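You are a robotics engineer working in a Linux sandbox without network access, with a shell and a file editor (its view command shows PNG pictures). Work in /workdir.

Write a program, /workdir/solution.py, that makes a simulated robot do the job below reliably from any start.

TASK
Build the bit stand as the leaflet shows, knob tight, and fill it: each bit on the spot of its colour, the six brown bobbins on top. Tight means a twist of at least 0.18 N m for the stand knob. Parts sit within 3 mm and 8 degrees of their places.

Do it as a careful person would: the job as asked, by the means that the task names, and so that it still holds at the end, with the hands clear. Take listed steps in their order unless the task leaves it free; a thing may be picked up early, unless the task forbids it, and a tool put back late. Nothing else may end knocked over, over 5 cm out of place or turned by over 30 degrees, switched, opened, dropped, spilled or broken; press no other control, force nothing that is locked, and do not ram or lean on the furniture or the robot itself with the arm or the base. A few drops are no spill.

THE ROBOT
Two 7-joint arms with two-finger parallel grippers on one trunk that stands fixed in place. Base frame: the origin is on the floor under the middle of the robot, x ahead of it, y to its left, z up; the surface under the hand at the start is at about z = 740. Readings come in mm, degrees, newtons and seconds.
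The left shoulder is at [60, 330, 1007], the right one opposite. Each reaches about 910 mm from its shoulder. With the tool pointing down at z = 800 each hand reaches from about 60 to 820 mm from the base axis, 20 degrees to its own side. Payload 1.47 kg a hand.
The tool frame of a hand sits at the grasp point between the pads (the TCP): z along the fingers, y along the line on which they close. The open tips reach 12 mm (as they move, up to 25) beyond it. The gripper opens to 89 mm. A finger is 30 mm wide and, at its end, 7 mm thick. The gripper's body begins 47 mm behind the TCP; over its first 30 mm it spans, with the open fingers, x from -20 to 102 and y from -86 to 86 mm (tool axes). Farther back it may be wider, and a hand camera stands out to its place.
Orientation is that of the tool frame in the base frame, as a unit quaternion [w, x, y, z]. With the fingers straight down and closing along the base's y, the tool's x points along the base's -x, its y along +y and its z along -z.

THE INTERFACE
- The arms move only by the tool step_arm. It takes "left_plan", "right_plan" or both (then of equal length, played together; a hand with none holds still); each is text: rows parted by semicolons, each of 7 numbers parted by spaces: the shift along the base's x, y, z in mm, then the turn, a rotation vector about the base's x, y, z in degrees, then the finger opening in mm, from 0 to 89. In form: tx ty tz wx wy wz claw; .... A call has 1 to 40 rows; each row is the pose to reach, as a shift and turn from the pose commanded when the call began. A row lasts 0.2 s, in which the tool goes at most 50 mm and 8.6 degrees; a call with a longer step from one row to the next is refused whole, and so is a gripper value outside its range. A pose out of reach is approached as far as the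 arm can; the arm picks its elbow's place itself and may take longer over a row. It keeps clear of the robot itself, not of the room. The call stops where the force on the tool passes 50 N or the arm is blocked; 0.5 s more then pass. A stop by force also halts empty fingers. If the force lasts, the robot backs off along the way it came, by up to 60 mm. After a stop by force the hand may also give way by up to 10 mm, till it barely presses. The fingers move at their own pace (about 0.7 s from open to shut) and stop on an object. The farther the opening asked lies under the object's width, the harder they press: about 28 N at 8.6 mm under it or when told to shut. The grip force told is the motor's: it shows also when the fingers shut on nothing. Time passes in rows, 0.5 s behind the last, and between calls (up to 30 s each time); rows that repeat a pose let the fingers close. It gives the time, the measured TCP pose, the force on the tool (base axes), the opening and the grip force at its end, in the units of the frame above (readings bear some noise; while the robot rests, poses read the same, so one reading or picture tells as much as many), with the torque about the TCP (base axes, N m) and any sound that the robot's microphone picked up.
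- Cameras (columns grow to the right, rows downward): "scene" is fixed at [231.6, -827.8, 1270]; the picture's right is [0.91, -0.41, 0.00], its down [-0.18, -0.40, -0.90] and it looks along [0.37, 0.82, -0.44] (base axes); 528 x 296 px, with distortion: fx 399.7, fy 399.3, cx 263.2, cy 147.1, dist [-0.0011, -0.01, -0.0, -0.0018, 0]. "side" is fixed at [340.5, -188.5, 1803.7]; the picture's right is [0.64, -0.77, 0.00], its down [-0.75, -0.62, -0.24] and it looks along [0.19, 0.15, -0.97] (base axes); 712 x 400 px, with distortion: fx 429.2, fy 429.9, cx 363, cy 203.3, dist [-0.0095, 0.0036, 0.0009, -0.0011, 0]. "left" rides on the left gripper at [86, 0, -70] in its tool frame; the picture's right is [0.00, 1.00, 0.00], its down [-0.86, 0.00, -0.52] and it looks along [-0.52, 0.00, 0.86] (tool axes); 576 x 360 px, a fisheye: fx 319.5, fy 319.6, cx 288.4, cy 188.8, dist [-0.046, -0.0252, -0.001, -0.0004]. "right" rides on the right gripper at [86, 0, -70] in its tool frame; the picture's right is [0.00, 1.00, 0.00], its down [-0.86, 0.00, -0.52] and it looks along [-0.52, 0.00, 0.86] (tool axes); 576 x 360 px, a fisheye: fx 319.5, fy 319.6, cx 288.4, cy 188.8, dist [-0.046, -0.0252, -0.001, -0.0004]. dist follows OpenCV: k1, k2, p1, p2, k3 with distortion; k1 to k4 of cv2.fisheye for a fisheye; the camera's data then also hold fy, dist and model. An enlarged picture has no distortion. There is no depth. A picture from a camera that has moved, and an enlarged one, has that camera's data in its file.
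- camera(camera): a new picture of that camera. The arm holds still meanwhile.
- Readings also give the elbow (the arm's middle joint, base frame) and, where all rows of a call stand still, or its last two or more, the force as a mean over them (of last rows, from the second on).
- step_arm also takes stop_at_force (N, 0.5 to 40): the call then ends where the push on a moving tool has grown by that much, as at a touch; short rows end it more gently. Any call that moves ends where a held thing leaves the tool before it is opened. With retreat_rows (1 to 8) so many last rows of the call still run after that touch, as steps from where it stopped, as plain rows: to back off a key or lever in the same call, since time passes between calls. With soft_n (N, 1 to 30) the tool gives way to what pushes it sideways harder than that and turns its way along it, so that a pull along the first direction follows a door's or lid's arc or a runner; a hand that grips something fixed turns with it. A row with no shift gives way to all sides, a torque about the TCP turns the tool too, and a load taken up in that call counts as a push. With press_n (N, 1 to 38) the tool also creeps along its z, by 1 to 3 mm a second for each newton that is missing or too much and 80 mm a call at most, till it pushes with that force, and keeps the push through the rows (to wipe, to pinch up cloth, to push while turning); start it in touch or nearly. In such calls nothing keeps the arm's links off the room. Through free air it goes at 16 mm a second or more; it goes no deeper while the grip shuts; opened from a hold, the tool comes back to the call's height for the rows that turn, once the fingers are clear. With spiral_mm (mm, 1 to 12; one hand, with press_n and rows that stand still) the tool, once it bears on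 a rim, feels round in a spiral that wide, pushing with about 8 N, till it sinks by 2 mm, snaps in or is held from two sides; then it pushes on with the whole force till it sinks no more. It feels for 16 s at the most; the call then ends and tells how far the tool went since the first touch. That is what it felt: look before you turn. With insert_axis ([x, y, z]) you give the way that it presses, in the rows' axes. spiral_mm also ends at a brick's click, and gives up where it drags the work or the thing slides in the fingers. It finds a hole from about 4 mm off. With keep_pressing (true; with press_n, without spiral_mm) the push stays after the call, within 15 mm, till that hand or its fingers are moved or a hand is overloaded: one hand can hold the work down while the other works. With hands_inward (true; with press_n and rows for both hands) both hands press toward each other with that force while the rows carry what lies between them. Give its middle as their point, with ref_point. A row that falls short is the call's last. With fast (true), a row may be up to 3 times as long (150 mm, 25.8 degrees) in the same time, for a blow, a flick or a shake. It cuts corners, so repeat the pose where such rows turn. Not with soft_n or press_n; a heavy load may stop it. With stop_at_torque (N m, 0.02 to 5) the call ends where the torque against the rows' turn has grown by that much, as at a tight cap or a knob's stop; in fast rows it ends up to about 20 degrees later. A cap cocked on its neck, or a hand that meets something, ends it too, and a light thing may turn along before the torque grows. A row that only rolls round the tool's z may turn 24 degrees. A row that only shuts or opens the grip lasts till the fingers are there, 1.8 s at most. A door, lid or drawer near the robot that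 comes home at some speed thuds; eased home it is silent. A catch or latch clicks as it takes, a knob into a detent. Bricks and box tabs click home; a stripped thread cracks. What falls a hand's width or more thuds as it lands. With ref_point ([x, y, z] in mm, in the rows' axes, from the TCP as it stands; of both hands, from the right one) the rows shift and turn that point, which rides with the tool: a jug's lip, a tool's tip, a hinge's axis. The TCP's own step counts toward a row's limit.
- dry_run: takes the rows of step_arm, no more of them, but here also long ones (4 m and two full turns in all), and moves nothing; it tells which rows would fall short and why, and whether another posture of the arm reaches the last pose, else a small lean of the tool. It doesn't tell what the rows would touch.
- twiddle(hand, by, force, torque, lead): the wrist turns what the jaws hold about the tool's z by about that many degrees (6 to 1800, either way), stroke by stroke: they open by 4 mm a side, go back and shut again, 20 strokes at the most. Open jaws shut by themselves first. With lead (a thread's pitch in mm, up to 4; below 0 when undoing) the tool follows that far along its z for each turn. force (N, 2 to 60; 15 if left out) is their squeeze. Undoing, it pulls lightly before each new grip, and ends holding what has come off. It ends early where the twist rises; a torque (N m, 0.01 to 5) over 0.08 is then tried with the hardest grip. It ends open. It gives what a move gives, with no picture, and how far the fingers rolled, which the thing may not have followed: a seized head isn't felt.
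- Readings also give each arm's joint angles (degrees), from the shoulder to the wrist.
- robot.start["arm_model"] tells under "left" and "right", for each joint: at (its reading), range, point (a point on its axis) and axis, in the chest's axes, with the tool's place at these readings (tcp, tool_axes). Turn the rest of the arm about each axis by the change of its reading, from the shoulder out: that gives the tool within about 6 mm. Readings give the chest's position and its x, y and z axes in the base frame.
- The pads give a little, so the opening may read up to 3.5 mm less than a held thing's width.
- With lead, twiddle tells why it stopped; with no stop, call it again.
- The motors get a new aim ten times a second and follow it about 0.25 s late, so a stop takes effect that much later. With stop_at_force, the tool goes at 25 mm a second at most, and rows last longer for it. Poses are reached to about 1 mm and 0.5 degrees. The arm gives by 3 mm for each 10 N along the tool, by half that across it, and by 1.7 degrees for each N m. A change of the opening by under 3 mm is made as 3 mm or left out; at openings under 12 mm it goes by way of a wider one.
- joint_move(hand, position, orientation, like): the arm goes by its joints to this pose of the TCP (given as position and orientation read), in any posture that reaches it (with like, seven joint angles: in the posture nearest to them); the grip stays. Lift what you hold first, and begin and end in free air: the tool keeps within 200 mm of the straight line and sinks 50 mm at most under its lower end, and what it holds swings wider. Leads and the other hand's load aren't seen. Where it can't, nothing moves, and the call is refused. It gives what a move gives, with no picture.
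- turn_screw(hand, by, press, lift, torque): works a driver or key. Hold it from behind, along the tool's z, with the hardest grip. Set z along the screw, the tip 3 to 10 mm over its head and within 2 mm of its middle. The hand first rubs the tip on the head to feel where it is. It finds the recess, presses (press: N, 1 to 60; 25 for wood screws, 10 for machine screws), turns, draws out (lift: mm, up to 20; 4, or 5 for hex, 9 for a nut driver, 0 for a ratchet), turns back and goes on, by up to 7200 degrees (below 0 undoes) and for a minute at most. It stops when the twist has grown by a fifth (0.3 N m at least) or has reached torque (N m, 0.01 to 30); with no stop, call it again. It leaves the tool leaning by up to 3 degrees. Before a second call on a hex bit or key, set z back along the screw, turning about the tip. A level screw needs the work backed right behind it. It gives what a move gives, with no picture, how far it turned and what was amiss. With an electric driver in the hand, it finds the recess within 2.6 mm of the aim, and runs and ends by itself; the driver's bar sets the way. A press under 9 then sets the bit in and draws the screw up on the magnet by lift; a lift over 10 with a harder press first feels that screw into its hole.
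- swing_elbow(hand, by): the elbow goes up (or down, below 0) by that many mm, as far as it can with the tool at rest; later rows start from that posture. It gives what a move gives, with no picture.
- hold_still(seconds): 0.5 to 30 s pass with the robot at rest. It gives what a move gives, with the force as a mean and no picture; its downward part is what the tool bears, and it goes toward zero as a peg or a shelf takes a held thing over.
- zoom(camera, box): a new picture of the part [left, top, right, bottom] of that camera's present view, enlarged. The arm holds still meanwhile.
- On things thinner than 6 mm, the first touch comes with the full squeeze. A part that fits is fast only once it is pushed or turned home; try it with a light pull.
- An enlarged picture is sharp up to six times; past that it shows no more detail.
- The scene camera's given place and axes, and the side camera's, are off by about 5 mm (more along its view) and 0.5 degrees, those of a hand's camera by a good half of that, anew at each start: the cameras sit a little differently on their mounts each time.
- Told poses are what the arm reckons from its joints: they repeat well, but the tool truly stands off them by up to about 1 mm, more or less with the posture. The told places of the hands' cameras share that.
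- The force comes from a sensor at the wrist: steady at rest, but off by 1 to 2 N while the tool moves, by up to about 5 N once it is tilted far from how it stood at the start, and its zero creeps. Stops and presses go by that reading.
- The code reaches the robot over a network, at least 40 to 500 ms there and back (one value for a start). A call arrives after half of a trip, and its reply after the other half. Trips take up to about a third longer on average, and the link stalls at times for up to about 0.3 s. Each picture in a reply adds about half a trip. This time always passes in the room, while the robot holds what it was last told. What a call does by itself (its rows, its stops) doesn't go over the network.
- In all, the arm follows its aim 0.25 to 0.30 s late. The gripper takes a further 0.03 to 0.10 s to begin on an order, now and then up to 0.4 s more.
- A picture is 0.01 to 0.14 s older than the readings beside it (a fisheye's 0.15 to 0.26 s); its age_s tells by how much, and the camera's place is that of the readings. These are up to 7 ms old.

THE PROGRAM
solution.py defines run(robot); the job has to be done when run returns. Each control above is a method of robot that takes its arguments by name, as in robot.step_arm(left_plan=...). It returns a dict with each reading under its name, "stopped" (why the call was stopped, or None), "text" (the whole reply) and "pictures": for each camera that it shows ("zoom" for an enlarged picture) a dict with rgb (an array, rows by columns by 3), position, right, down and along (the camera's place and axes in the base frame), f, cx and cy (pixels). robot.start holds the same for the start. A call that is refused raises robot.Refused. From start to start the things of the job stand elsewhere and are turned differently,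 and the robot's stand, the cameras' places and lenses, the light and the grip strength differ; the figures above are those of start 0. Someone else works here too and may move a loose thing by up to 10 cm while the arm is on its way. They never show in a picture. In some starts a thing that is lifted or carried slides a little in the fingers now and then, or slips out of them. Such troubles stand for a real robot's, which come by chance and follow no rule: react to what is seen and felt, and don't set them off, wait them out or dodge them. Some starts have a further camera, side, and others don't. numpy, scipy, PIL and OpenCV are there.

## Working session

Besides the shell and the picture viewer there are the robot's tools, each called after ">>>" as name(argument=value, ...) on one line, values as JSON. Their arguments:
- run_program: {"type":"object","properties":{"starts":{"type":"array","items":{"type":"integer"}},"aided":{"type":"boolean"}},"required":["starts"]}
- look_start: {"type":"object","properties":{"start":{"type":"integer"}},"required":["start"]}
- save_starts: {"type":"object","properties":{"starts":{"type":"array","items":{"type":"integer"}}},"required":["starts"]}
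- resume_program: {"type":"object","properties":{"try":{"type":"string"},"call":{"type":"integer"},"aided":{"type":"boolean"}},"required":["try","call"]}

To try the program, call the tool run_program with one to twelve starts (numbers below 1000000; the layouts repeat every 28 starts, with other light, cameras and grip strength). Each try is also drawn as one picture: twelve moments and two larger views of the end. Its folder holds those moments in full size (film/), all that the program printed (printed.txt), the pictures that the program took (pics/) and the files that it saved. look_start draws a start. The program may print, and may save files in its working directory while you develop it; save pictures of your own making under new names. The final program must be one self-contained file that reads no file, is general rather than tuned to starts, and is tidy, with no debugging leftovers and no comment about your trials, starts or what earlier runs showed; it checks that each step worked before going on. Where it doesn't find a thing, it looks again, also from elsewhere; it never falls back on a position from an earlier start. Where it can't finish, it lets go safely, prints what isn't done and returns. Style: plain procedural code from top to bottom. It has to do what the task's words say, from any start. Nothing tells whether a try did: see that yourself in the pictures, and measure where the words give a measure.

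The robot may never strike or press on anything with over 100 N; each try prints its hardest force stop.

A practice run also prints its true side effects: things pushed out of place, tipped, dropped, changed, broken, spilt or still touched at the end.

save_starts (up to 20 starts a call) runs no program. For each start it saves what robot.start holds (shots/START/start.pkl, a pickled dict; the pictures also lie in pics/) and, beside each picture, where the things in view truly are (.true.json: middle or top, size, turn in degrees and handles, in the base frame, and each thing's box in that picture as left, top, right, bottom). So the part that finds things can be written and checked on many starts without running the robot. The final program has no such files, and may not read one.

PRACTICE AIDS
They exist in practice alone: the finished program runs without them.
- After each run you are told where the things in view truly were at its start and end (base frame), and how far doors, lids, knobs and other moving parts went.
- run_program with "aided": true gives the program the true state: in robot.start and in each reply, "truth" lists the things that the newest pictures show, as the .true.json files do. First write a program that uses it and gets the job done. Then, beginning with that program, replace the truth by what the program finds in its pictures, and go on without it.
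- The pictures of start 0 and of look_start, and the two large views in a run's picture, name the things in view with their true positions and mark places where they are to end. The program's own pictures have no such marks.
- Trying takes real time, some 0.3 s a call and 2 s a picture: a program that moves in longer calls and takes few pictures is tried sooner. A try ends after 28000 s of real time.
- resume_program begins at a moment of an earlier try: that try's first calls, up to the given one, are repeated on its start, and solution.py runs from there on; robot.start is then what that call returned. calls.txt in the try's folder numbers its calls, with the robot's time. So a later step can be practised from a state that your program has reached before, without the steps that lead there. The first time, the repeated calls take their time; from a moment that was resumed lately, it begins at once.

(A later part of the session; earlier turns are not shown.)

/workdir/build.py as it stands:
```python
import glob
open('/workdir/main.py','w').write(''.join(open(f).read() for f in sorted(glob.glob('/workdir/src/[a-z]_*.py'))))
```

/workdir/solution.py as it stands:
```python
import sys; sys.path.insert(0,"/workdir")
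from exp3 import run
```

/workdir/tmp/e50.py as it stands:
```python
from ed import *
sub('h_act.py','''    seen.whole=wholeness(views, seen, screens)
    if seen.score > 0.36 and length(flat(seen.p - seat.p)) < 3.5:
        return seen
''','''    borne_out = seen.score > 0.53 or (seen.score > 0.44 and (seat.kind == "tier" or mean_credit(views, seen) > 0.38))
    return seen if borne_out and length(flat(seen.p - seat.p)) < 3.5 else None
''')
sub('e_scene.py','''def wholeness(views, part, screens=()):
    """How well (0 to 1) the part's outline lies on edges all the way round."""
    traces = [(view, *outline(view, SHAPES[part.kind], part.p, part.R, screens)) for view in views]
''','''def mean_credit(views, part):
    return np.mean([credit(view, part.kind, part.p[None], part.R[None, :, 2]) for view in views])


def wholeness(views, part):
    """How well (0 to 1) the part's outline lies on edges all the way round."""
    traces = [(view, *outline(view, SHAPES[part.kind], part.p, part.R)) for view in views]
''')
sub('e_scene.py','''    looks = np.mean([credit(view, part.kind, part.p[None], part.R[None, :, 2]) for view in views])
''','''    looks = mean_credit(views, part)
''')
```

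```bash
cd /workdir && cat src/b_arm.py src/c_eye.py
```

```text
# ---------------------------------------------------------------- arms

def connect(robot):
    start = robot.start
    rig.robot, rig.readings, rig.grip, rig.busy = robot, dict(start), None, None
    rig.claw = {hand: min(start[hand + "_grip_width"], 89) for hand in HANDS}
    rig.lens = {hand: start["pictures"].get(hand) or robot.camera(camera=hand)["pictures"][hand] for hand in HANDS}
    rig.offset = {hand: np.zeros(6) for hand in HANDS}
    rig.wood = {hand: np.array([0.14, -0.25]) for hand in HANDS}
    rig.arm = {}
    chest, chest_axes = np.array(start["chest position"]), np.array(start["chest axes"])
    for hand in HANDS:
        model = start["arm_model"][hand]
        rig.arm[hand] = Record(
            at=np.array(model["at"]), range=np.array(model["range"]), points=chest + model["point"] @ chest_axes,
            axes=unit(model["axis"] @ chest_axes), tcp=chest + model["tcp"] @ chest_axes,
            tool=(model["tool_axes"] @ chest_axes).T)


def shoulder(hand):
    return rig.arm[hand].points[0]


def side_of(hand):
    return 1 if hand == "left" else -1


def other(hand):
    return "left" if hand == "right" else "right"


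def pose(hand):
    w, x, y, z = rig.readings[hand + "_orientation"]
    return np.array(rig.readings[hand + "_position"], float), Rotation.from_quat([x, y, z, w]).as_matrix()


def opening(hand):
    return rig.readings[hand + "_grip_width"]


def forward(hand, joints):
    """For rows of joint angles: the tool's poses, and a point and an axis for every joint."""
    arm = rig.arm[hand]
    turns = turn(((joints - arm.at)[..., None] * arm.axes).reshape(-1, 3)).reshape(-1, 7, 3, 3)
    R, shift = np.tile(np.eye(3), (len(joints), 1, 1)), 0
    points, axes = [], []
    for i in range(7):
        points.append(R @ arm.points[i] + shift)
        axes.append(R @ arm.axes[i])
        R = R @ turns[:, i]
        shift = points[i] - R @ arm.points[i]
    return R @ arm.tcp + shift, R @ arm.tool, np.stack(points, 1), np.stack(axes, 1)


def postures(hand, p, R):
    """Elbow-up joint angles for rows of tool poses, and how many degrees each leaves to spare (below 0: out of reach)."""
    arm = rig.arm[hand]
    p, R = np.reshape(p, (-1, 3)), np.reshape(R, (-1, 3, 3))
    joints = np.tile([0.0, 15, 0, 100, 0, 55, 0], (len(p), 1))
    joints[:, 0] = arm.axes[0, 2] * azimuth(p - WRIST * R[:, :, 2] - shoulder(hand))
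    stiffness = np.array([0, 0, 0.3, 0, 0.1, 0])
    for i in range(32):
        tcp, tool, points, axes = forward(hand, joints)
        miss = np.hstack([(p - tcp) / 300, np.cross(tool[:, :, 2], R[:, :, 2])])
        swing = np.cross(tool[:, None, :, 2], np.cross(axes, tool[:, None, :, 2]))
        J = np.concatenate([np.cross(axes, tcp[:, None] - points) / 300, swing], 2)[:, :6]
        JJ = J @ J.transpose(0, 2, 1)
        pull = -np.radians(joints[:, :6]) * stiffness * (i < 24)
        wish = J @ miss[..., None] + 1e-3 * pull[..., None]
        change = np.degrees(np.linalg.solve(JJ + 1e-3 * np.eye(6), wish)[..., 0])
        joints[:, :6] += change * np.minimum(1, 20 / (np.abs(change).max(1, keepdims=True) + 1e-9))
    tcp, tool, points, axes = forward(hand, joints)
    joints[:, 6] = np.sum(turn_between(tool, R) * axes[:, 6], 1)
    spare = np.minimum(joints - arm.range[:, 0], arm.range[:, 1] - joints).min(1)
    elbow = (points[:, 3] - shoulder(hand)) * [1, side_of(hand), 1]
    behind = np.where(elbow[:, 0] < 30, 32 - elbow[:, 1], 99)  # the elbow stays off what is behind and beside the shoulder
    across = np.minimum(length(flat(points[:, 5] - shoulder(other(hand)))) - 300, side_of(hand) * points[:, 5, 1] + 260) / 3
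    spare = np.min([spare, joints[:, 3] - 27, behind, across], 0)
    missed = (length(p - tcp) > 1) | (np.sum(tool[:, :, 2] * R[:, :, 2], 1) < 0.9999)
    return joints, np.where(missed, -99, spare)


def command(name, **arguments):
    try:
        reply = getattr(rig.robot, name)(**arguments)
    except rig.robot.Refused as refusal:
        raise Setback(f"{name} was refused: {refusal}")
    rig.readings.update(reply)
    return reply


def play(hand, rows, **options):
    """Plays rows of (shift, turn) at the present opening; tells why the call stopped, if it did."""
    plan = "; ".join(" ".join(f"{v:.3f}" for v in [*row, rig.claw[hand]]) for row in rows)
    stopped = command("step_arm", **{hand + "_plan": plan}, **options)["stopped"]
    if stopped and "left the tool" in stopped:
        raise Setback("the part slipped out of the fingers")
    return stopped


def arrive(hand, p, stopped):
    if stopped or length(pose(hand)[0] - p) > 6:
        raise Surprise(f"the {hand} hand did not get where it was sent")


def rows_to(hand, p, R=None, stride=40.0):
    p0, R0 = pose(hand)
    whole = np.r_[p - p0, np.zeros(3) if R is None else turn_between(R0, R)]
    count = int(np.clip(np.ceil(max(length(whole[:3]) / stride, length(whole[3:]) / 8)), 1, 40))
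    return np.outer(np.arange(1, count + 1) / count, whole)


def glide(hand, p, R=None, **options):
    """Moves the tool along a straight line; goes on once if it falls short, as it does after a push."""
    stopped = play(hand, rows_to(hand, p, R), **options)
    if not stopped and length(pose(hand)[0] - p) > 2.5:
        stopped = play(hand, rows_to(hand, p, R), **options)
    arrive(hand, p, stopped)


def nudge(hand, shift, **options):
    glide(hand, pose(hand)[0] + shift, **options)


def feel_down(hand, depth, force=3, stride=None, **options):
    """Lowers the tool till it touches; tells how far it went."""
    before = pose(hand)[0]
    play(hand, rows_to(hand, before - depth * UP, stride=stride or max(2, depth / 12)), stop_at_force=force, **options)
    return (before - pose(hand)[0])[2]


def set_claw(hand, width):
    rig.claw[hand] = float(np.clip(width, 0, 89))
    play(hand, np.zeros((3, 6)))


def swing(hand, goal, p=None, R=None, splits=3):
    """Goes to a posture by the joints. Where the tool would sag or stray on the way, goes by a raised halfway posture."""
    path = np.linspace(rig.readings[hand + "_joint angles"], goal, 11)
    tcps, tools = forward(hand, path)[:2]
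    strays = tcps - np.linspace(tcps[0], tcps[-1], 11)
    if splits == 0 or (strays[:, 2].min() > -30 and length(strays).max() < 150):
        x, y, z, w = Rotation.from_matrix(tools[-1] if R is None else R).as_quat().tolist()
        position = (tcps[-1] if p is None else p).tolist()
        try:
            stopped = command("joint_move", hand=hand, position=position, orientation=[w, x, y, z], like=goal.tolist())["stopped"]
        except Setback:
            if splits == 0:
                raise
        else:
            if stopped:
                raise Setback(f"the {hand} arm was stopped on its way")
            return
    halfways = path[5] + np.outer(np.arange(-20, 21), [0, 0.6, 0, 0.8, 0, 0, 0])
    swing(hand, halfways[np.abs(forward(hand, halfways)[0][:, 2] - tcps[[0, -1], 2].mean() - 15).argmin()], splits=splits - 1)
    swing(hand, goal, p, R, splits - 1)


def joint_move(hand, p, R):
    joints, spare = postures(hand, p, R)
    if spare[0] < 3:
        raise Setback(f"a pose is out of the {hand} arm's reach")
    swing(hand, joints[0], p, R)


def above(hand, p, R, share=1.0):
    """The point at this share of the way from a pose up to cruising height, which bends inward where the arm would be stretched."""
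    lift = np.maximum(CRUISE - p[..., 2:], 0) * UP
    reach = p + lift - WRIST * R[..., 2] - shoulder(hand)
    return p + share * lift - share ** 2 * np.clip(length(reach) - 700, 0, 0.4 * length(lift))[..., None] * unit(flat(reach))


def climb(hand, p, R, shares, **options):
    """Follows the way up from a pose, or down to it."""
    points = np.array([above(hand, p, R, share) for share in shares])
    arrive(hand, points[-1], play(hand, np.c_[points - pose(hand)[0], 0 * points], **options))


def rise(hand):
    if pose(hand)[0][2] < CRUISE - 15:
        climb(hand, *pose(hand), np.linspace(0, 1, 7)[1:])


def park(hand):
    """Takes the hand to its side of the table, from where its camera overlooks the stand."""
    p, inward = np.array([450, 495 * side_of(hand), 1015]), unit([0.3, -side_of(hand), 0])
    if length(pose(hand)[0] - p) > 20:
        rise(hand)
        joint_move(hand, p, frame(0.5 * inward - UP, -inward))


def travel(hand, p, R):
    """Goes up, over and carefully down to a pose, with the other arm out of the way unless it is at work."""
    if rig.busy != other(hand):
        park(other(hand))
    rise(hand)
    joint_move(hand, above(hand, p, R), R)
    if p[2] < CRUISE - 1:
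        climb(hand, p, R, np.linspace(1, 0, 7)[1:], stop_at_force=5)


# ---------------------------------------------------------------- hand cameras

CAMERA_AT = np.array([86.3, 0.0, -69.8])
CAMERA_AXES = frame([-0.517, 0, 0.856], [0, 1, 0])


def camera_pose(eye, target, outward):
    """The tool pose that puts the camera at eye, looking at target, with the fingers on the side opposite to outward."""
    along = unit(target - eye)
    R = frame(along, np.cross(along, outward)) @ CAMERA_AXES.T
    return eye - R @ CAMERA_AT, R


def look(hand, target, span, wait=0.6):
    """An enlarged picture that shows about span mm around the target."""
    if wait:
        command("hold_still", seconds=wait)
    p, R = pose(hand)
    lens = rig.lens[hand]
    x, y, z = ray = (R.T @ (target - p) - CAMERA_AT - rig.offset[hand][:3]) @ CAMERA_AXES
    angle = np.arctan2(np.hypot(x, y), z)
    radius = lens["f"] * angle * (1 + lens["dist"][0] * angle ** 2 + lens["dist"][1] * angle ** 4)
    half = int(np.clip(lens["f"] * np.arctan(span / 2 / length(ray)), 40, 170))
    height, width = lens["rgb"].shape[:2]
    middle = np.clip([lens["cx"], lens["cy"]] + radius * unit([x, y]), half, [width - half, height - half])
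    u, v = (int(c) for c in middle)
    picture = command("zoom", camera=hand, box=[u - half, v - half, u + half, v + half])["pictures"]["zoom"]
    return view_of(picture, hand)


def view_of(picture, hand):
    image = np.log(cv2.GaussianBlur(picture["rgb"].astype(np.float32), (0, 0), 0.9) + 12)
    tool = frame(picture["along"], np.array(picture["right"])) @ CAMERA_AXES.T
    view = mounted(Record(hand=hand, image=image, level=np.median(image[::8, ::8].mean(2)), f=picture["f"], tool=tool,
                          centre=np.array([picture["cx"], picture["cy"]]), tcp=picture["position"] - tool @ CAMERA_AT))
    clear = np.ones(image.shape[:2], np.uint8)
    for points, _ in finger_shape(opening(hand)):
        finger = np.vstack([points, points + [0, 10 * np.sign(points[0, 1]), -30]])
        cv2.fillConvexPoly(clear, cv2.convexHull(project(view, view.tcp + finger @ tool.T).astype(np.int32)), 0)
    view.clear = cv2.erode(clear, np.ones((5, 5)))
    return view


def mounted(view, offset=None):
    """The view from a camera that sits off its told place by a shift and a turn in the tool's axes."""
    offset = rig.offset[view.hand] if offset is None else offset
    return changed(view, eye=view.tcp + view.tool @ (CAMERA_AT + offset[:3]), axes=(view.tool @ turn(offset[3:]) @ CAMERA_AXES).T)


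def project(view, points):
    c = (points - view.eye) @ view.axes.T
    return c[..., :2] / np.maximum(c[..., 2:], 1) * view.f + view.centre


def inside(view, pixels, margin=3):
    """Whether pixels lie in the picture and clear of the fingers."""
    nearest = np.clip(pixels, margin, np.array(view.clear.shape[::-1]) - 1 - margin)
    return (nearest == pixels).all(-1) & (view.clear[nearest[..., 1].astype(int), nearest[..., 0].astype(int)] > 0)


def sample(image, pixels):
    pixels = pixels.astype(np.float32)
    return cv2.remap(image, pixels[..., 0], pixels[..., 1], cv2.INTER_LINEAR, borderMode=cv2.BORDER_REPLICATE)


# ---------------------------------------------------------------- fitting a shape's outline to pictures
# A shape is a list of convex parts (points, rank). A part of rank above 0 hides the outlines of parts of no higher rank.

def hull(view, points):
    pixels = project(view, points)
    order = cv2.convexHull(pixels.astype(np.float32), returnPoints=False)[:, 0]
    order = np.append(order, order[0])
    sides = np.diff(pixels[order], axis=0)
    return Record(points=points[order], pixels=pixels[order], sides=length(sides) + 1e-9, normals=unit(sides[:, ::-1] * [1, -1]),
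                  low=pixels.min(0), high=pixels.max(0))


def covers(part, pixels):
    return (pixels @ part.normals.T - np.sum(part.pixels[:-1] * part.normals, 1)).max(1) < 1.5


def outline(view, shape, p, R, screens=()):
    """Points along a shape's visible outline, denser where it bends, and its normals in the picture. Screens stand before it."""
    parts = [(hull(view, points @ R.T + p), rank) for points, rank in shape]
    blocks = parts + [(hull(view, points), np.inf) for points in screens]
    found_points, found_normals = [], []
    for part, rank in parts:
        bends = length(np.roll(part.normals, 1, 0) - np.roll(part.normals, -1, 0))
        weights = part.sides + bends * part.sides.sum() / 30
        ends = np.cumsum(weights)
        along = np.arange(1, ends[-1], max(3, ends[-1] / 300))
        k = np.searchsorted(ends, along)
        share = ((ends[k] - along) / weights[k])[:, None]
        points = part.points[k] * share + part.points[k + 1] * (1 - share)
        pixels = project(view, points)
        keep = inside(view, pixels)
        for block, block_rank in blocks:
            if block is not part and block_rank >= max(rank, 1) and (block.low < part.high).all() and (block.high > part.low).all():
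                keep &= ~covers(block, pixels)
        found_points.append(points[keep])
        found_normals.append(part.normals[k][keep])
    return np.vstack(found_points), np.vstack(found_normals)


def edge_profiles(view, points, normals, reach):
    """How clear (0 to 1) an edge along the outline is, at every half pixel across it."""
    steps = np.arange(-reach - 1, reach + 1.01, 0.5)
    line = project(view, points)[:, None] + steps[None, :, None] * normals[:, None]
    tangents = (normals[:, ::-1] * [1, -1])[:, None]
    before, here, after = (sample(view.image, line + k * tangents) for k in (-1.5, 0, 1.5))
    mean = (before + here + after) / 3
    strength = np.maximum(length(mean[:, 4:] - mean[:, :-4]) / 2 - 0.7 * length(after - before)[:, 2:-2] / 3, 0)
    return strength / (strength + 0.04)


def outline_motion(view, points, normals, pivot):
    """The pixels that outline points move along their normals for each mm of shift and degree of turn."""
    c = (points - view.eye) @ view.axes.T
    gain = np.c_[normals, -np.sum(normals * c[:, :2], 1) / c[:, 2]] * (view.f / c[:, 2:]) @ view.axes
    return np.c_[gain, np.radians(np.cross(points - pivot, gain))]


def profile_at(profiles, offsets):
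    rows, width = profiles.shape
    columns = np.clip(np.rint(offsets * 2 + (width - 1) / 2).astype(np.int32), 0, width - 1)
    return profiles.ravel()[columns + np.arange(rows) * width]


def nearest_edges(profiles, offsets):
    rows, width = np.arange(len(profiles)), profiles.shape[1]
    steps = (np.arange(width) - (width - 1) / 2) / 2
    k = np.clip((profiles * np.exp(-0.5 * ((steps - offsets[:, None]) / 1.5) ** 2)).argmax(1), 2, width - 3)
    for _ in range(2):
        left, here, right = profiles[rows, k - 1], profiles[rows, k], profiles[rows, k + 1]
        k = np.clip(k + (right > here) - (left > np.maximum(here, right)), 2, width - 3)
    left, here, right = profiles[rows, k - 2], profiles[rows, k], profiles[rows, k + 2]
    return steps[k] + np.clip(0.5 * (left - right) / np.minimum(left - 2 * here + right, -1e-4), -0.5, 0.5), here


def freedom(shifts=(0, 0, 0), turns=(0, 0, 0), axes=np.eye(3)):
    """The ways in which a fit may change a pose, each by its likely amount, along and about the given axes."""
    return np.array([np.r_[axes[:, i] * s, 0, 0, 0] for i, s in enumerate(shifts) if s]
                    + [np.r_[0, 0, 0, axes[:, i] * a] for i, a in enumerate(turns) if a])


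def fit(views, shape, p, R, ways, screens=(), scales=(1, 0.3, 0.1)):
    """The pose near (p, R) in which the shape's outline lies best on edges in all views, and how well it does (0 to 1)."""
    chance = np.random.default_rng(0)
    total, score = np.zeros(len(ways)), 0.0
    for scale in scales:
        traces = [(view, *outline(view, shape, p, R, screens)) for view in views]
        if sum(len(points) for _, points, _ in traces) < 20:
            return p, R, 0.0
        motion = np.vstack([outline_motion(*trace, p) for trace in traces]) @ ways.T
        reach = int(np.clip(2.5 * scale * length(motion).max() + 3, 5, 80))
        profiles = np.vstack([edge_profiles(*trace, reach) for trace in traces if len(trace[1])])
        some = slice(None, None, max(1, len(motion) // 250))
        change, spread = np.zeros(len(ways)), np.eye(len(ways)) * scale ** 2
        blur = scale * np.sqrt(np.mean(length(motion) ** 2))
        while blur > 0.7:
            blurred = cv2.GaussianBlur(profiles[some], (0, 0), sigmaX=max(0.6 * blur, 1), sigmaY=0.01)
            trials = np.vstack([change, chance.multivariate_normal(change, spread, 500)])
            merit = profile_at(blurred, trials @ motion[some].T).mean(1) - 0.003 * length(trials + total) ** 2
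            best = trials[np.argsort(-merit)[:25]]
            change, spread, blur = best[:5].mean(0), 0.6 * np.cov(best.T) + 0.25 * spread, 0.62 * blur
        for _ in range(3):
            edges, clarity = nearest_edges(profiles, motion @ change)
            weight = clarity ** 2 / (1 + ((edges - motion @ change) / 0.7) ** 2)
            change = np.linalg.solve(motion.T @ (weight[:, None] * motion) + np.eye(len(ways)), motion.T @ (weight * edges) - total)
        total += change
        p, R = p + change @ ways[:, :3], turn(change @ ways[:, 3:]) @ R
        score = float(profile_at(profiles, motion @ change).mean())
    return p, R, score
```

```bash
cd /workdir && cat src/g_plan.py
```

```text
# ---------------------------------------------------------------- what the hand must keep clear of

FINGER_BOXES = np.array([  # from and to along the tool's x, y (outward from the pad) and z
    [-16, 16, 0, 7, -15.5, 25], [-8, 8, 7, 14, -15.5, 17], [-15, 15, 2, 18, -47, -15], [-8, 8, 2, 31, -47, -18], [-9, 9, 2, 52, -60, -34]])
BODY_BOXES = np.array([
    [-26, 26, 0, 54, -80, -45], [-41, 41, 0, 58, -290, -78], [-56, -30, 0, 16, -120, -77], [73, 118, 0, 18, -106, -58], [38, 93, 0, 18, -125, -85]])
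FINGER_GAP = 2.5  # on each side of a part while the hand is open
STAND_OFF = 130.0  # from which the hand comes in to hold the base


def skin(profile, centre=(0, 0), spacing=4.0):
    """Points all over the flank of a turned body."""
    heights, radii = np.transpose(profile)
    levels = np.linspace(heights[0], heights[-1], int(np.ptp(heights) / spacing) + 2)
    return np.vstack([ring(r, z, centre, int(2 * np.pi * r / spacing) + 2) for z, r in zip(levels, np.interp(levels, heights, radii))])


def posts_skin(feet):
    return np.vstack([skin([(foot[2] + 6, 4.9), (foot[2] + SOCKET_HEIGHT, 4.9)], foot, 6.5) for foot in feet])


def slab_rim(size, spacing):
    points = grid(*(np.linspace(-side / 2, side / 2, int(side / spacing)) for side in size), [0]).reshape(-1, 3)
    return points[(np.abs(points[:, :2]) >= np.array(size) / 2).any(1)]


SKINS = {kind: [skin(profile) for profile in profiles] for kind, profiles in PROFILES.items()}
SKINS["tier"][0] = np.vstack([ring(45, -46, count=50), ring(45, -35, count=70), posts_skin(TIER_SOCKETS - 46 * UP)])
BASE_SKIN = np.vstack([ring(BASE_RADIUS, -1, count=140), posts_skin(BASE_SOCKETS), skin([(0, 4), (ROD_HEIGHT, 4)])])
LEAFLET_SKIN = grid(np.r_[0:40:8, 40:298:16], np.linspace(-210, 210, 43), [3]).reshape(-1, 3)


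def obstacles(without=None):
    """Points on everything near the table. Beyond the mat's ends there may be clutter, except right around the part left out."""
    clutter = placed(world.mat, grid(np.arange(-260, 200, 18), np.r_[-560:-400:18, 416:580:18], [20, 42]).reshape(-1, 3))
    points = [clutter if without is None else clutter[length(flat(clutter - without.p)) > 60]]
    points += [placed(world.base, BASE_SKIN), placed(world.mat, slab_rim(MAT_SIZE, 8))]
    points += [placed(rack, np.vstack([slab_rim(rack.size, 5), posts_skin(rack.posts)])) for rack in world.racks]
    points += [snag + ring(20, 0) for snag in world.snags]
    points += [placed(part, np.vstack(SKINS[part.kind])) for part in fitted() + loose_parts() if part is not without]
    if world.leaflet:
        points.append(placed(world.leaflet, LEAFLET_SKIN))
    return np.vstack(points)


def hand_boxes(width):
    """The hand as boxes on one side of its middle, with the fingers anywhere from open to shut on this width."""
    fingers = FINGER_BOXES + np.array([0, 0, width / 2, width / 2 + FINGER_GAP, 0, 0])
    return np.vstack([fingers, BODY_BOXES]).reshape(-1, 3, 2)


def ground_gap(p, R, width):
    """For rows of tool poses, how far the hand stays above the ground."""
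    boxes = hand_boxes(width)
    tips = [(side * (12 + 4 * np.sin(a)), y, 21 + 4 * np.cos(a)) for side in (-1, 1) for y in boxes[0, 1] for a in (0, 0.52, 1.05, 1.57)]
    points = np.vstack([tips] + [grid(*box).reshape(-1, 3) for box in boxes[1:]])
    points = np.vstack([points, points * [1, -1, 1]])
    points = p[:, None] + points @ R.transpose(0, 2, 1)
    gaps = points[..., 2] - world.base.p[2]
    low = gaps < 5
    gaps[low] = points[low, 2] - ground(points[low])
    return gaps.min(1)


def air_merit(p, R, width, points):
    """For rows of tool poses, 0 to 3 by how far the hand stays from these points as it comes down; minus infinity if it grazes one."""
    gaps = np.full(len(p), 6.0)
    for box in hand_boxes(width):
        corners = p[:, None] + grid(box[0], [-box[1, 1], box[1, 1]], box[2]).reshape(-1, 3) @ R.transpose(0, 2, 1)
        near = points[(points > corners.min((0, 1)) - 6).all(1) & (points < corners.max((0, 1)) + [6, 6, 40]).all(1)]
        rows = np.flatnonzero(gaps > 0)
        local = ((near - p[rows, None]) @ R[rows]).astype(np.float32)
        for lift in (0, 11, 22, 35):
            x, y, z = np.moveaxis(local - lift * R[rows, None, 2].astype(np.float32), 2, 0)
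            squares = sum(np.maximum(np.abs(v - np.float32(ends.mean())) - np.float32(np.ptp(ends) / 2), 0) ** 2
                          for v, ends in zip((x, np.abs(y), z), box))
            gaps[rows] = np.minimum(gaps[rows], np.sqrt(squares.min(1, initial=36)))
    return np.where(gaps > 0.6, 3 * np.sqrt(gaps / 6), -np.inf)


def reach_merit(hand, p, R):
    """For rows of tool poses, 0 to 2 by how freely the arm gets there from cruising height; minus infinity where it cannot."""
    if len(p) == 0:
        return np.zeros(0)
    joints, spare = postures(hand, np.vstack([p, above(hand, p, R)]), np.vstack([R, R]))
    spare = spare.reshape(2, -1).min(0)
    smooth = np.abs(joints[:len(p)] - joints[len(p):]).max(1) < 75
    bent = np.minimum(np.abs(joints[:len(p), 5]), 15) / 15  # a straight wrist makes small moves unsteady
    return np.where((spare > 8) & smooth, np.minimum(spare, 25) / 25 + bent, -np.inf)


def pose_merit(hand, p, R, width, points, fall):
    """For rows of tool poses, how well the open hand fits there, if need be this much higher; minus infinity where it does not."""
    lift = np.maximum(1 - ground_gap(p, R, width), 0)
    p = p + np.outer(lift, UP)
    merit = np.where((R[:, 2, 2] < -0.35) & (lift <= fall), 0, -np.inf)
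    rows = np.flatnonzero(merit == 0)
    merit[rows] = reach_merit(hand, p[rows], R[rows])
    for rows in np.array_split(np.flatnonzero(merit >= 0), np.sum(merit >= 0) // 60 + 1):
        if len(rows):
            merit[rows] += air_merit(p[rows], R[rows], width, points)
    return merit - lift / 3, p


# ---------------------------------------------------------------- choosing grips and places
# A grip is the pose of a part in the tool's frame. At a lean of 0 the tool points down the part's axis;
# at a lean above 0 the part's lower end points to the camera's side.

FITTING_LEANS = {"spacer": (25, 30, 35), "tier": (0, 10, 20), "knob": (0,)} | {colour: (20, 25, 30, 35) for colour in HEADS}
CARRYING_LEANS = np.arange(-165, 181, 15)
PAD_SPOTS = grid([-13, -11, -9, -6, 0, 6, 9, 11, 13], [0], [22, 21, 20, 18.5, 17, 14]).reshape(-1, 3)
FITTING_SPOTS = {"spacer": PAD_SPOTS[PAD_SPOTS[:, 0] < -5],  # the rod must pass behind the hand
                 "knob": PAD_SPOTS[PAD_SPOTS[:, 0] == 0]}  # the wrist must turn about its axis
ROLLS = np.r_[0:360:15, -7.5, 7.5, -22.5, 22.5, 172.5, 187.5, 157.5, 202.5]


def grip_of(kind, lean, spot=(-11, 0, 18.5), station=0.0):
    """The grip in which the pads' spot bears on the part this far above its waist."""
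    R = turn([0, 180 + lean, 0])
    return Record(kind=kind, p=spot - station * R[:, 2], R=R, lean=lean, station=station, width=2 * SHANK if station else girth(kind))


def tool_poses(p, R, grip):
    """The tool poses that hold the gripped part at rows of poses."""
    R = R @ grip.R.T
    return p - R @ grip.p, R


def grasps(hand, part, leans, stations=(0.0,), spots=PAD_SPOTS):
    """The ways to pick the part up, as (merit, grip, tool position, tool rotation); the best one for each lean and station."""
    ends = (1, -1) if part.kind == "spacer" else (1,)
    rolls = np.vstack([frame(end * part.R[:, 2], [1e-3, 2e-4, -1]) @ spin(ROLLS) for end in ends])
    others, found = obstacles(without=part), []
    for station in stations:
        own = SKINS[part.kind][1 if station else 0] if station or part.kind == "tier" else np.empty((0, 3))
        points = np.vstack([others, placed(part, own)])
        grips, R = zip(*[(grip, roll @ grip.R.T) for grip in (grip_of(part.kind, lean, 17 * UP, station) for lean in leans) for roll in rolls])
        R, touch = np.array(R), part.p + station * part.R[:, 2]
        reach = np.where((R[:, 2, 2] < -0.4) & (np.abs(R[:, 2, 1]) < 0.55), 0, -np.inf)
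        reach[reach == 0] = reach_merit(hand, touch - R[reach == 0] @ (17 * UP), R[reach == 0])
        for lean in leans:
            rows = [i for i, grip in enumerate(grips) if grip.lean == lean and reach[i] >= 0]
            i, k = grid(rows, range(len(spots))).reshape(-1, 2).astype(int).T
            p = touch - np.einsum("nij,nj->ni", R[i], spots[k])
            overlap = np.minimum(np.array([15, 23.5]) - np.abs(spots[k][:, ::2]), 9)
            merit = reach[i] - np.sum(6 / overlap, 1) - 2 * np.abs(R[i, 2, 1]) - 1.5 * (station != 0) + world.chance.normal(0, world.doubt, len(i))
            rows = np.flatnonzero(ground_gap(p, R[i], grips[0].width) > 0.6)
            if len(rows):
                merit = merit[rows] + air_merit(p[rows], R[i[rows]], grips[0].width, points)
                best = rows[merit.argmax()]
                if merit.max() > -np.inf:
                    found.append((merit.max(), grip_of(part.kind, lean, spots[k[best]], station), p[best], R[i[best]]))
    return found


def best_fitting(hand, job, grip, without=None):
    """The best way to hold the gripped part in its place on the stand, as (merit, tool position, tool rotation)."""
    seat = seat_of(job)
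    angles = np.arange(0, 360, 5)
    p, R = tool_poses(seat.p, seat.R @ spin(angles), grip)
    points = obstacles(without)
    merit, p = pose_merit(hand, p, R, grip.width, points, 10)
    if job.kind == "tier":
        merit += 2 * (angles % 60 == 0)
    if job.kind in HEADS:
        mouth = mouth_of(seat)
        high = points[points[:, 2] > mouth[2] + 5] - mouth
        sight = unit(p + R @ CAMERA_AT - mouth)
        misses = np.sqrt(np.maximum(length(high) ** 2 - np.maximum(sight @ high.T, 0) ** 2, 0)).min(1, initial=8)
        merit += 3 * (misses / 8 - 1) + 3 * np.minimum(np.abs(R[:, 1, 1]) - 0.7, 0)  # also to be seen from the side
    return merit.max(), p[merit.argmax()], R[merit.argmax()]


def free_spots(part):
    """Some roomy spots on and before the mat, the best first, with their merits; those near the part count for more."""
    points = obstacles(without=part)
    spots = placed(world.mat, grid(np.arange(-235, 126, 30), np.arange(-270, 271, 30), [0]).reshape(-1, 3))
    room = np.array([length(flat(points - spot)).min() for spot in spots]) - (part.kind == "tier") * 30
    free = (room > 42) & (ground(spots) < world.mat.p[2] + 1)
    spots, merit = spots[free], np.minimum(room[free], 60) / 30 - length(flat(spots[free] - part.p)) / 300
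    chosen = []
    for i in np.argsort(-merit):
        if len(chosen) < 8 and all(length(spots[i] - spots[k]) > 70 for k in chosen):
            chosen.append(i)
    if not chosen:
        raise Setback("there is no free place to put a part down")
    return spots[chosen], merit[chosen]


def resting_places(part, hands):
    """Free places and poses in which the part is easy to pick up anew with one of these hands, as rows of (merit, p, R)."""
    points, (spots, merit) = obstacles(without=part), free_spots(part)
    angles = np.arange(0, 360, 20)
    attitudes = [(frame(heading(angles), UP), 30, 0)] * (part.kind != "tier")
    attitudes += [(spin(angles), FITTING_LEANS[part.kind][0], 3)] * (part.kind in SEATS)
    places = []
    for R, lean, bonus in attitudes:
        i, k = grid(range(len(spots)), range(len(R))).reshape(-1, 2).astype(int).T
        p = at_height(spots[i], (ground(spots[i]) + depth_below(part.kind, R[k, :, 2]))[:, None])
        grip = grip_of(part.kind, lean)
        ease = np.max([pose_merit(hand, *tool_poses(p, R[k] @ spin(180), grip), grip.width, points, 2)[0] for hand in hands], 0)
        if bonus:
            ease = np.repeat(ease.reshape(-1, len(R)).max(1), len(R))
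        total = merit[i] + ease + bonus
        places += [(total[n], p[n], R[k[n]] @ spin(roll)) for n in np.argsort(-total)[:40] if total[n] > -np.inf for roll in (0, 180)]
    if not places:
        raise Setback("there is no free place to put a part down")
    return tuple(map(np.array, zip(*places)))


def best_resting(hand, places, grip, without=None):
    """The best way to put the gripped part down, as (merit, tool position, tool rotation)."""
    grip = changed(grip, R=frame(grip.R[:, 2], np.cross([0, 1, 0], grip.R[:, 2])))
    p, R = tool_poses(places[1], places[2], grip)
    merit, p = pose_merit(hand, p, R, grip.width, obstacles(without), 15)
    merit += places[0]
    return merit.max(), p[merit.argmax()], R[merit.argmax()]


def best_of(choices):
    """Of choices that begin with their merit, the rest of the best feasible one, or None."""
    best = max(choices, key=lambda choice: choice[0], default=[-np.inf])
    return best[1:] if best[0] > -np.inf else None


def plan_fitting(part, job):
    """The hands that can fit the part, and the best grasp that serves for that as it lies, if any."""
    hands, choices = set(), []
    for hand in HANDS:
        merits = {lean: best_fitting(hand, job, grip_of(part.kind, lean, (-9 * (lean > 0), 0, 17)), part)[0] for lean in FITTING_LEANS[part.kind]}
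        leans = [lean for lean, merit in merits.items() if merit > -np.inf]
        if leans:
            hands.add((max(merits.values()), hand))
            choices += [(merit + best_fitting(hand, job, grip, part)[0], hand, grip, p, R)
                        for merit, grip, p, R in grasps(hand, part, leans, spots=FITTING_SPOTS.get(part.kind, PAD_SPOTS))]
    if not hands:
        raise Setback(f"no hand can reach the place of the {job.name}")
    return [hand for merit, hand in hands if merit > max(hands)[0] - 1.5], best_of(choices)


def plan_shifting(part, places):
    """The best grasp with which the part can be put down in one of these places, if any; by a bit's shank if its head is hemmed in."""
    rated = []
    for stations in ([0], [-12, -19, -27])[:1 + (part.kind in HEADS)]:
        choices = [(merit, hand, *rest) for hand in HANDS for merit, *rest in grasps(hand, part, CARRYING_LEANS, stations)]
        choices.sort(key=lambda choice: -choice[0])
        for merit, hand, grip, p, R in choices[:20]:
            ease = best_resting(hand, places, grip, part)[0]
            if ease > -np.inf:
                rated.append((merit + ease, hand, grip, p, R))
            if len(rated) >= 8 and part.kind in HEADS:
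                break
        if rated and choices[0][0] > -1:
            break
    return best_of(rated)


def shut_hand_at(points, R):
    """For rows of tool rotations, the tool positions that put the lowest place of the shut fingers on these points."""
    tips = np.vstack([points for points, _ in finger_shape(0)]) @ R.transpose(0, 2, 1)
    lowest = tips[..., 2:] < tips[..., 2:].min(1, keepdims=True) + 0.5
    return points - np.sum(tips * lowest, 1) / lowest.sum(1)


def plan_steadying(hand):
    """The tool pose from which the shut fingers can press on the rim of the base, clear of the other hand as it turns the knob."""
    angle, lean, roll = grid(np.arange(18, 360, 36), [45, 53, 60], [0, 90, 180, 270]).reshape(-1, 3).T
    outward = heading(angle) @ world.base.R.T
    R = frame(-outward * np.tan(np.radians(lean))[:, None] - UP, UP) @ spin(roll)
    p = shut_hand_at(world.base.p + (BASE_RADIUS - 8) * outward + 6 * UP, R)
    swept = pose(other(hand))[0] + skin([(-35, 45), (15, 50), (20, 85), (40, 85), (45, 130), (130, 130), (300, 90)], spacing=12)
    merit = pose_merit(hand, p, R, 0, np.vstack([obstacles(), swept]), 0)[0] + reach_merit(hand, p - STAND_OFF * R[:, :, 2], R)
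    merit += 5 * outward @ unit([-0.3, side_of(hand), 0])
    if merit.max() == -np.inf:
        raise Setback("the base cannot be held")
    return p[merit.argmax()], R[merit.argmax()]


def ways_out(part, others):
    """The best few pushes that take a part's head past these points to a less crowded place, as (merit, direction, distance)."""
    floor = part.p[2] - depth_below(part.kind, part.R[:, 2])
    near = others[(others[:, 2] > floor + 3) & (others[:, 2] < floor + 40)]
    steps, found = np.arange(0, 440, 6), []
    for way in heading(azimuth(world.mat.R[:, 0]) + np.arange(0, 360, 15)):
        path = part.p + np.outer(steps, way)
        gaps = length(near[:, :2] - path[:, None, :2]) - girth(part.kind) / 2
        passable = np.cumprod((gaps.min(1) > min(gaps[0].min(), 1) - 3.5) & (ground(path) <= max(floor + 3, ground(part.p))))
        crowding = 0.01 + np.sum(np.maximum(1 - gaps / 20, 0) ** 2, 1)
        relief = passable * (1 - crowding / crowding[0])
        merit = np.where(relief > 0.35, 8 * relief - steps / 50, -np.inf)
        if merit.max() > -np.inf:
            found.append((merit.max() + world.chance.normal(0, world.doubt), way, min(steps[merit.argmax()], 90)))
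    return sorted(found, key=lambda push: -push[0])[:8]


def plan_shove(part):
    """A stroke of the shut fingers that frees a hemmed-in part, as (hand, start, rotation, stroke)."""
    others, own, head = obstacles(without=part), placed(part, np.vstack(SKINS[part.kind])), placed(part, SKINS[part.kind][-1])
    low, high = head[:, 2].min() + 2.5, head[:, 2].max() - 2.5
    lean, sideways, roll, aside = grid([-15, 0, 20], [-40, -25, 0, 25, 40], [0, 90, 180, 270], [-5, 0, 5]).reshape(-1, 4).T
    choices = []
    for gain, way, distance in ways_out(part, others):
        axes = np.array([way, np.cross(UP, way)])
        R = frame(np.tan(np.radians([lean, sideways])).T @ axes - UP, way) @ spin(roll)
        behind = part.p + np.c_[((head - part.p) @ way).min() - 4 - np.where(roll % 180, 12, 18), aside] @ axes
        p, stroke = shut_hand_at(at_height(behind, low), R), (distance + 8) * way
        for hand in HANDS:
            merit, raised = pose_merit(hand, p, R, 0, np.vstack([others, own]), high - low)
            for share in np.linspace(0, 1, 2 + distance // 30)[1:]:
                rows = np.flatnonzero(merit > -np.inf)
                if len(rows):
                    merit[rows] = np.minimum(merit[rows], pose_merit(hand, raised[rows] + share * stroke, R[rows], 0, others, 0.5)[0])
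            merit -= 3 * (raised - p)[:, 2] / (high - low) + np.abs(aside) / 5 + (roll % 180 == 0)
            choices.append((merit.max() + gain, hand, raised[merit.argmax()], R[merit.argmax()], stroke))
    return best_of(choices)
```

```bash
cd /workdir && sed -i "s/'h_act.py'/'h_act'/; s/'e_scene.py'/'e_scene'/" tmp/e50.py && cd tmp && python e50.py && cd .. && python build.py && echo '{"real":5200,"setbacks":16}' > opt.json && printf 'import sys; sys.path.insert(0,"/workdir")\nfrom trial import run\n' > solution.py && python -c "import trial" && python -m pyflakes main.py 2>&1 | head
```

```text
python3.13: No module named pyflakes
```

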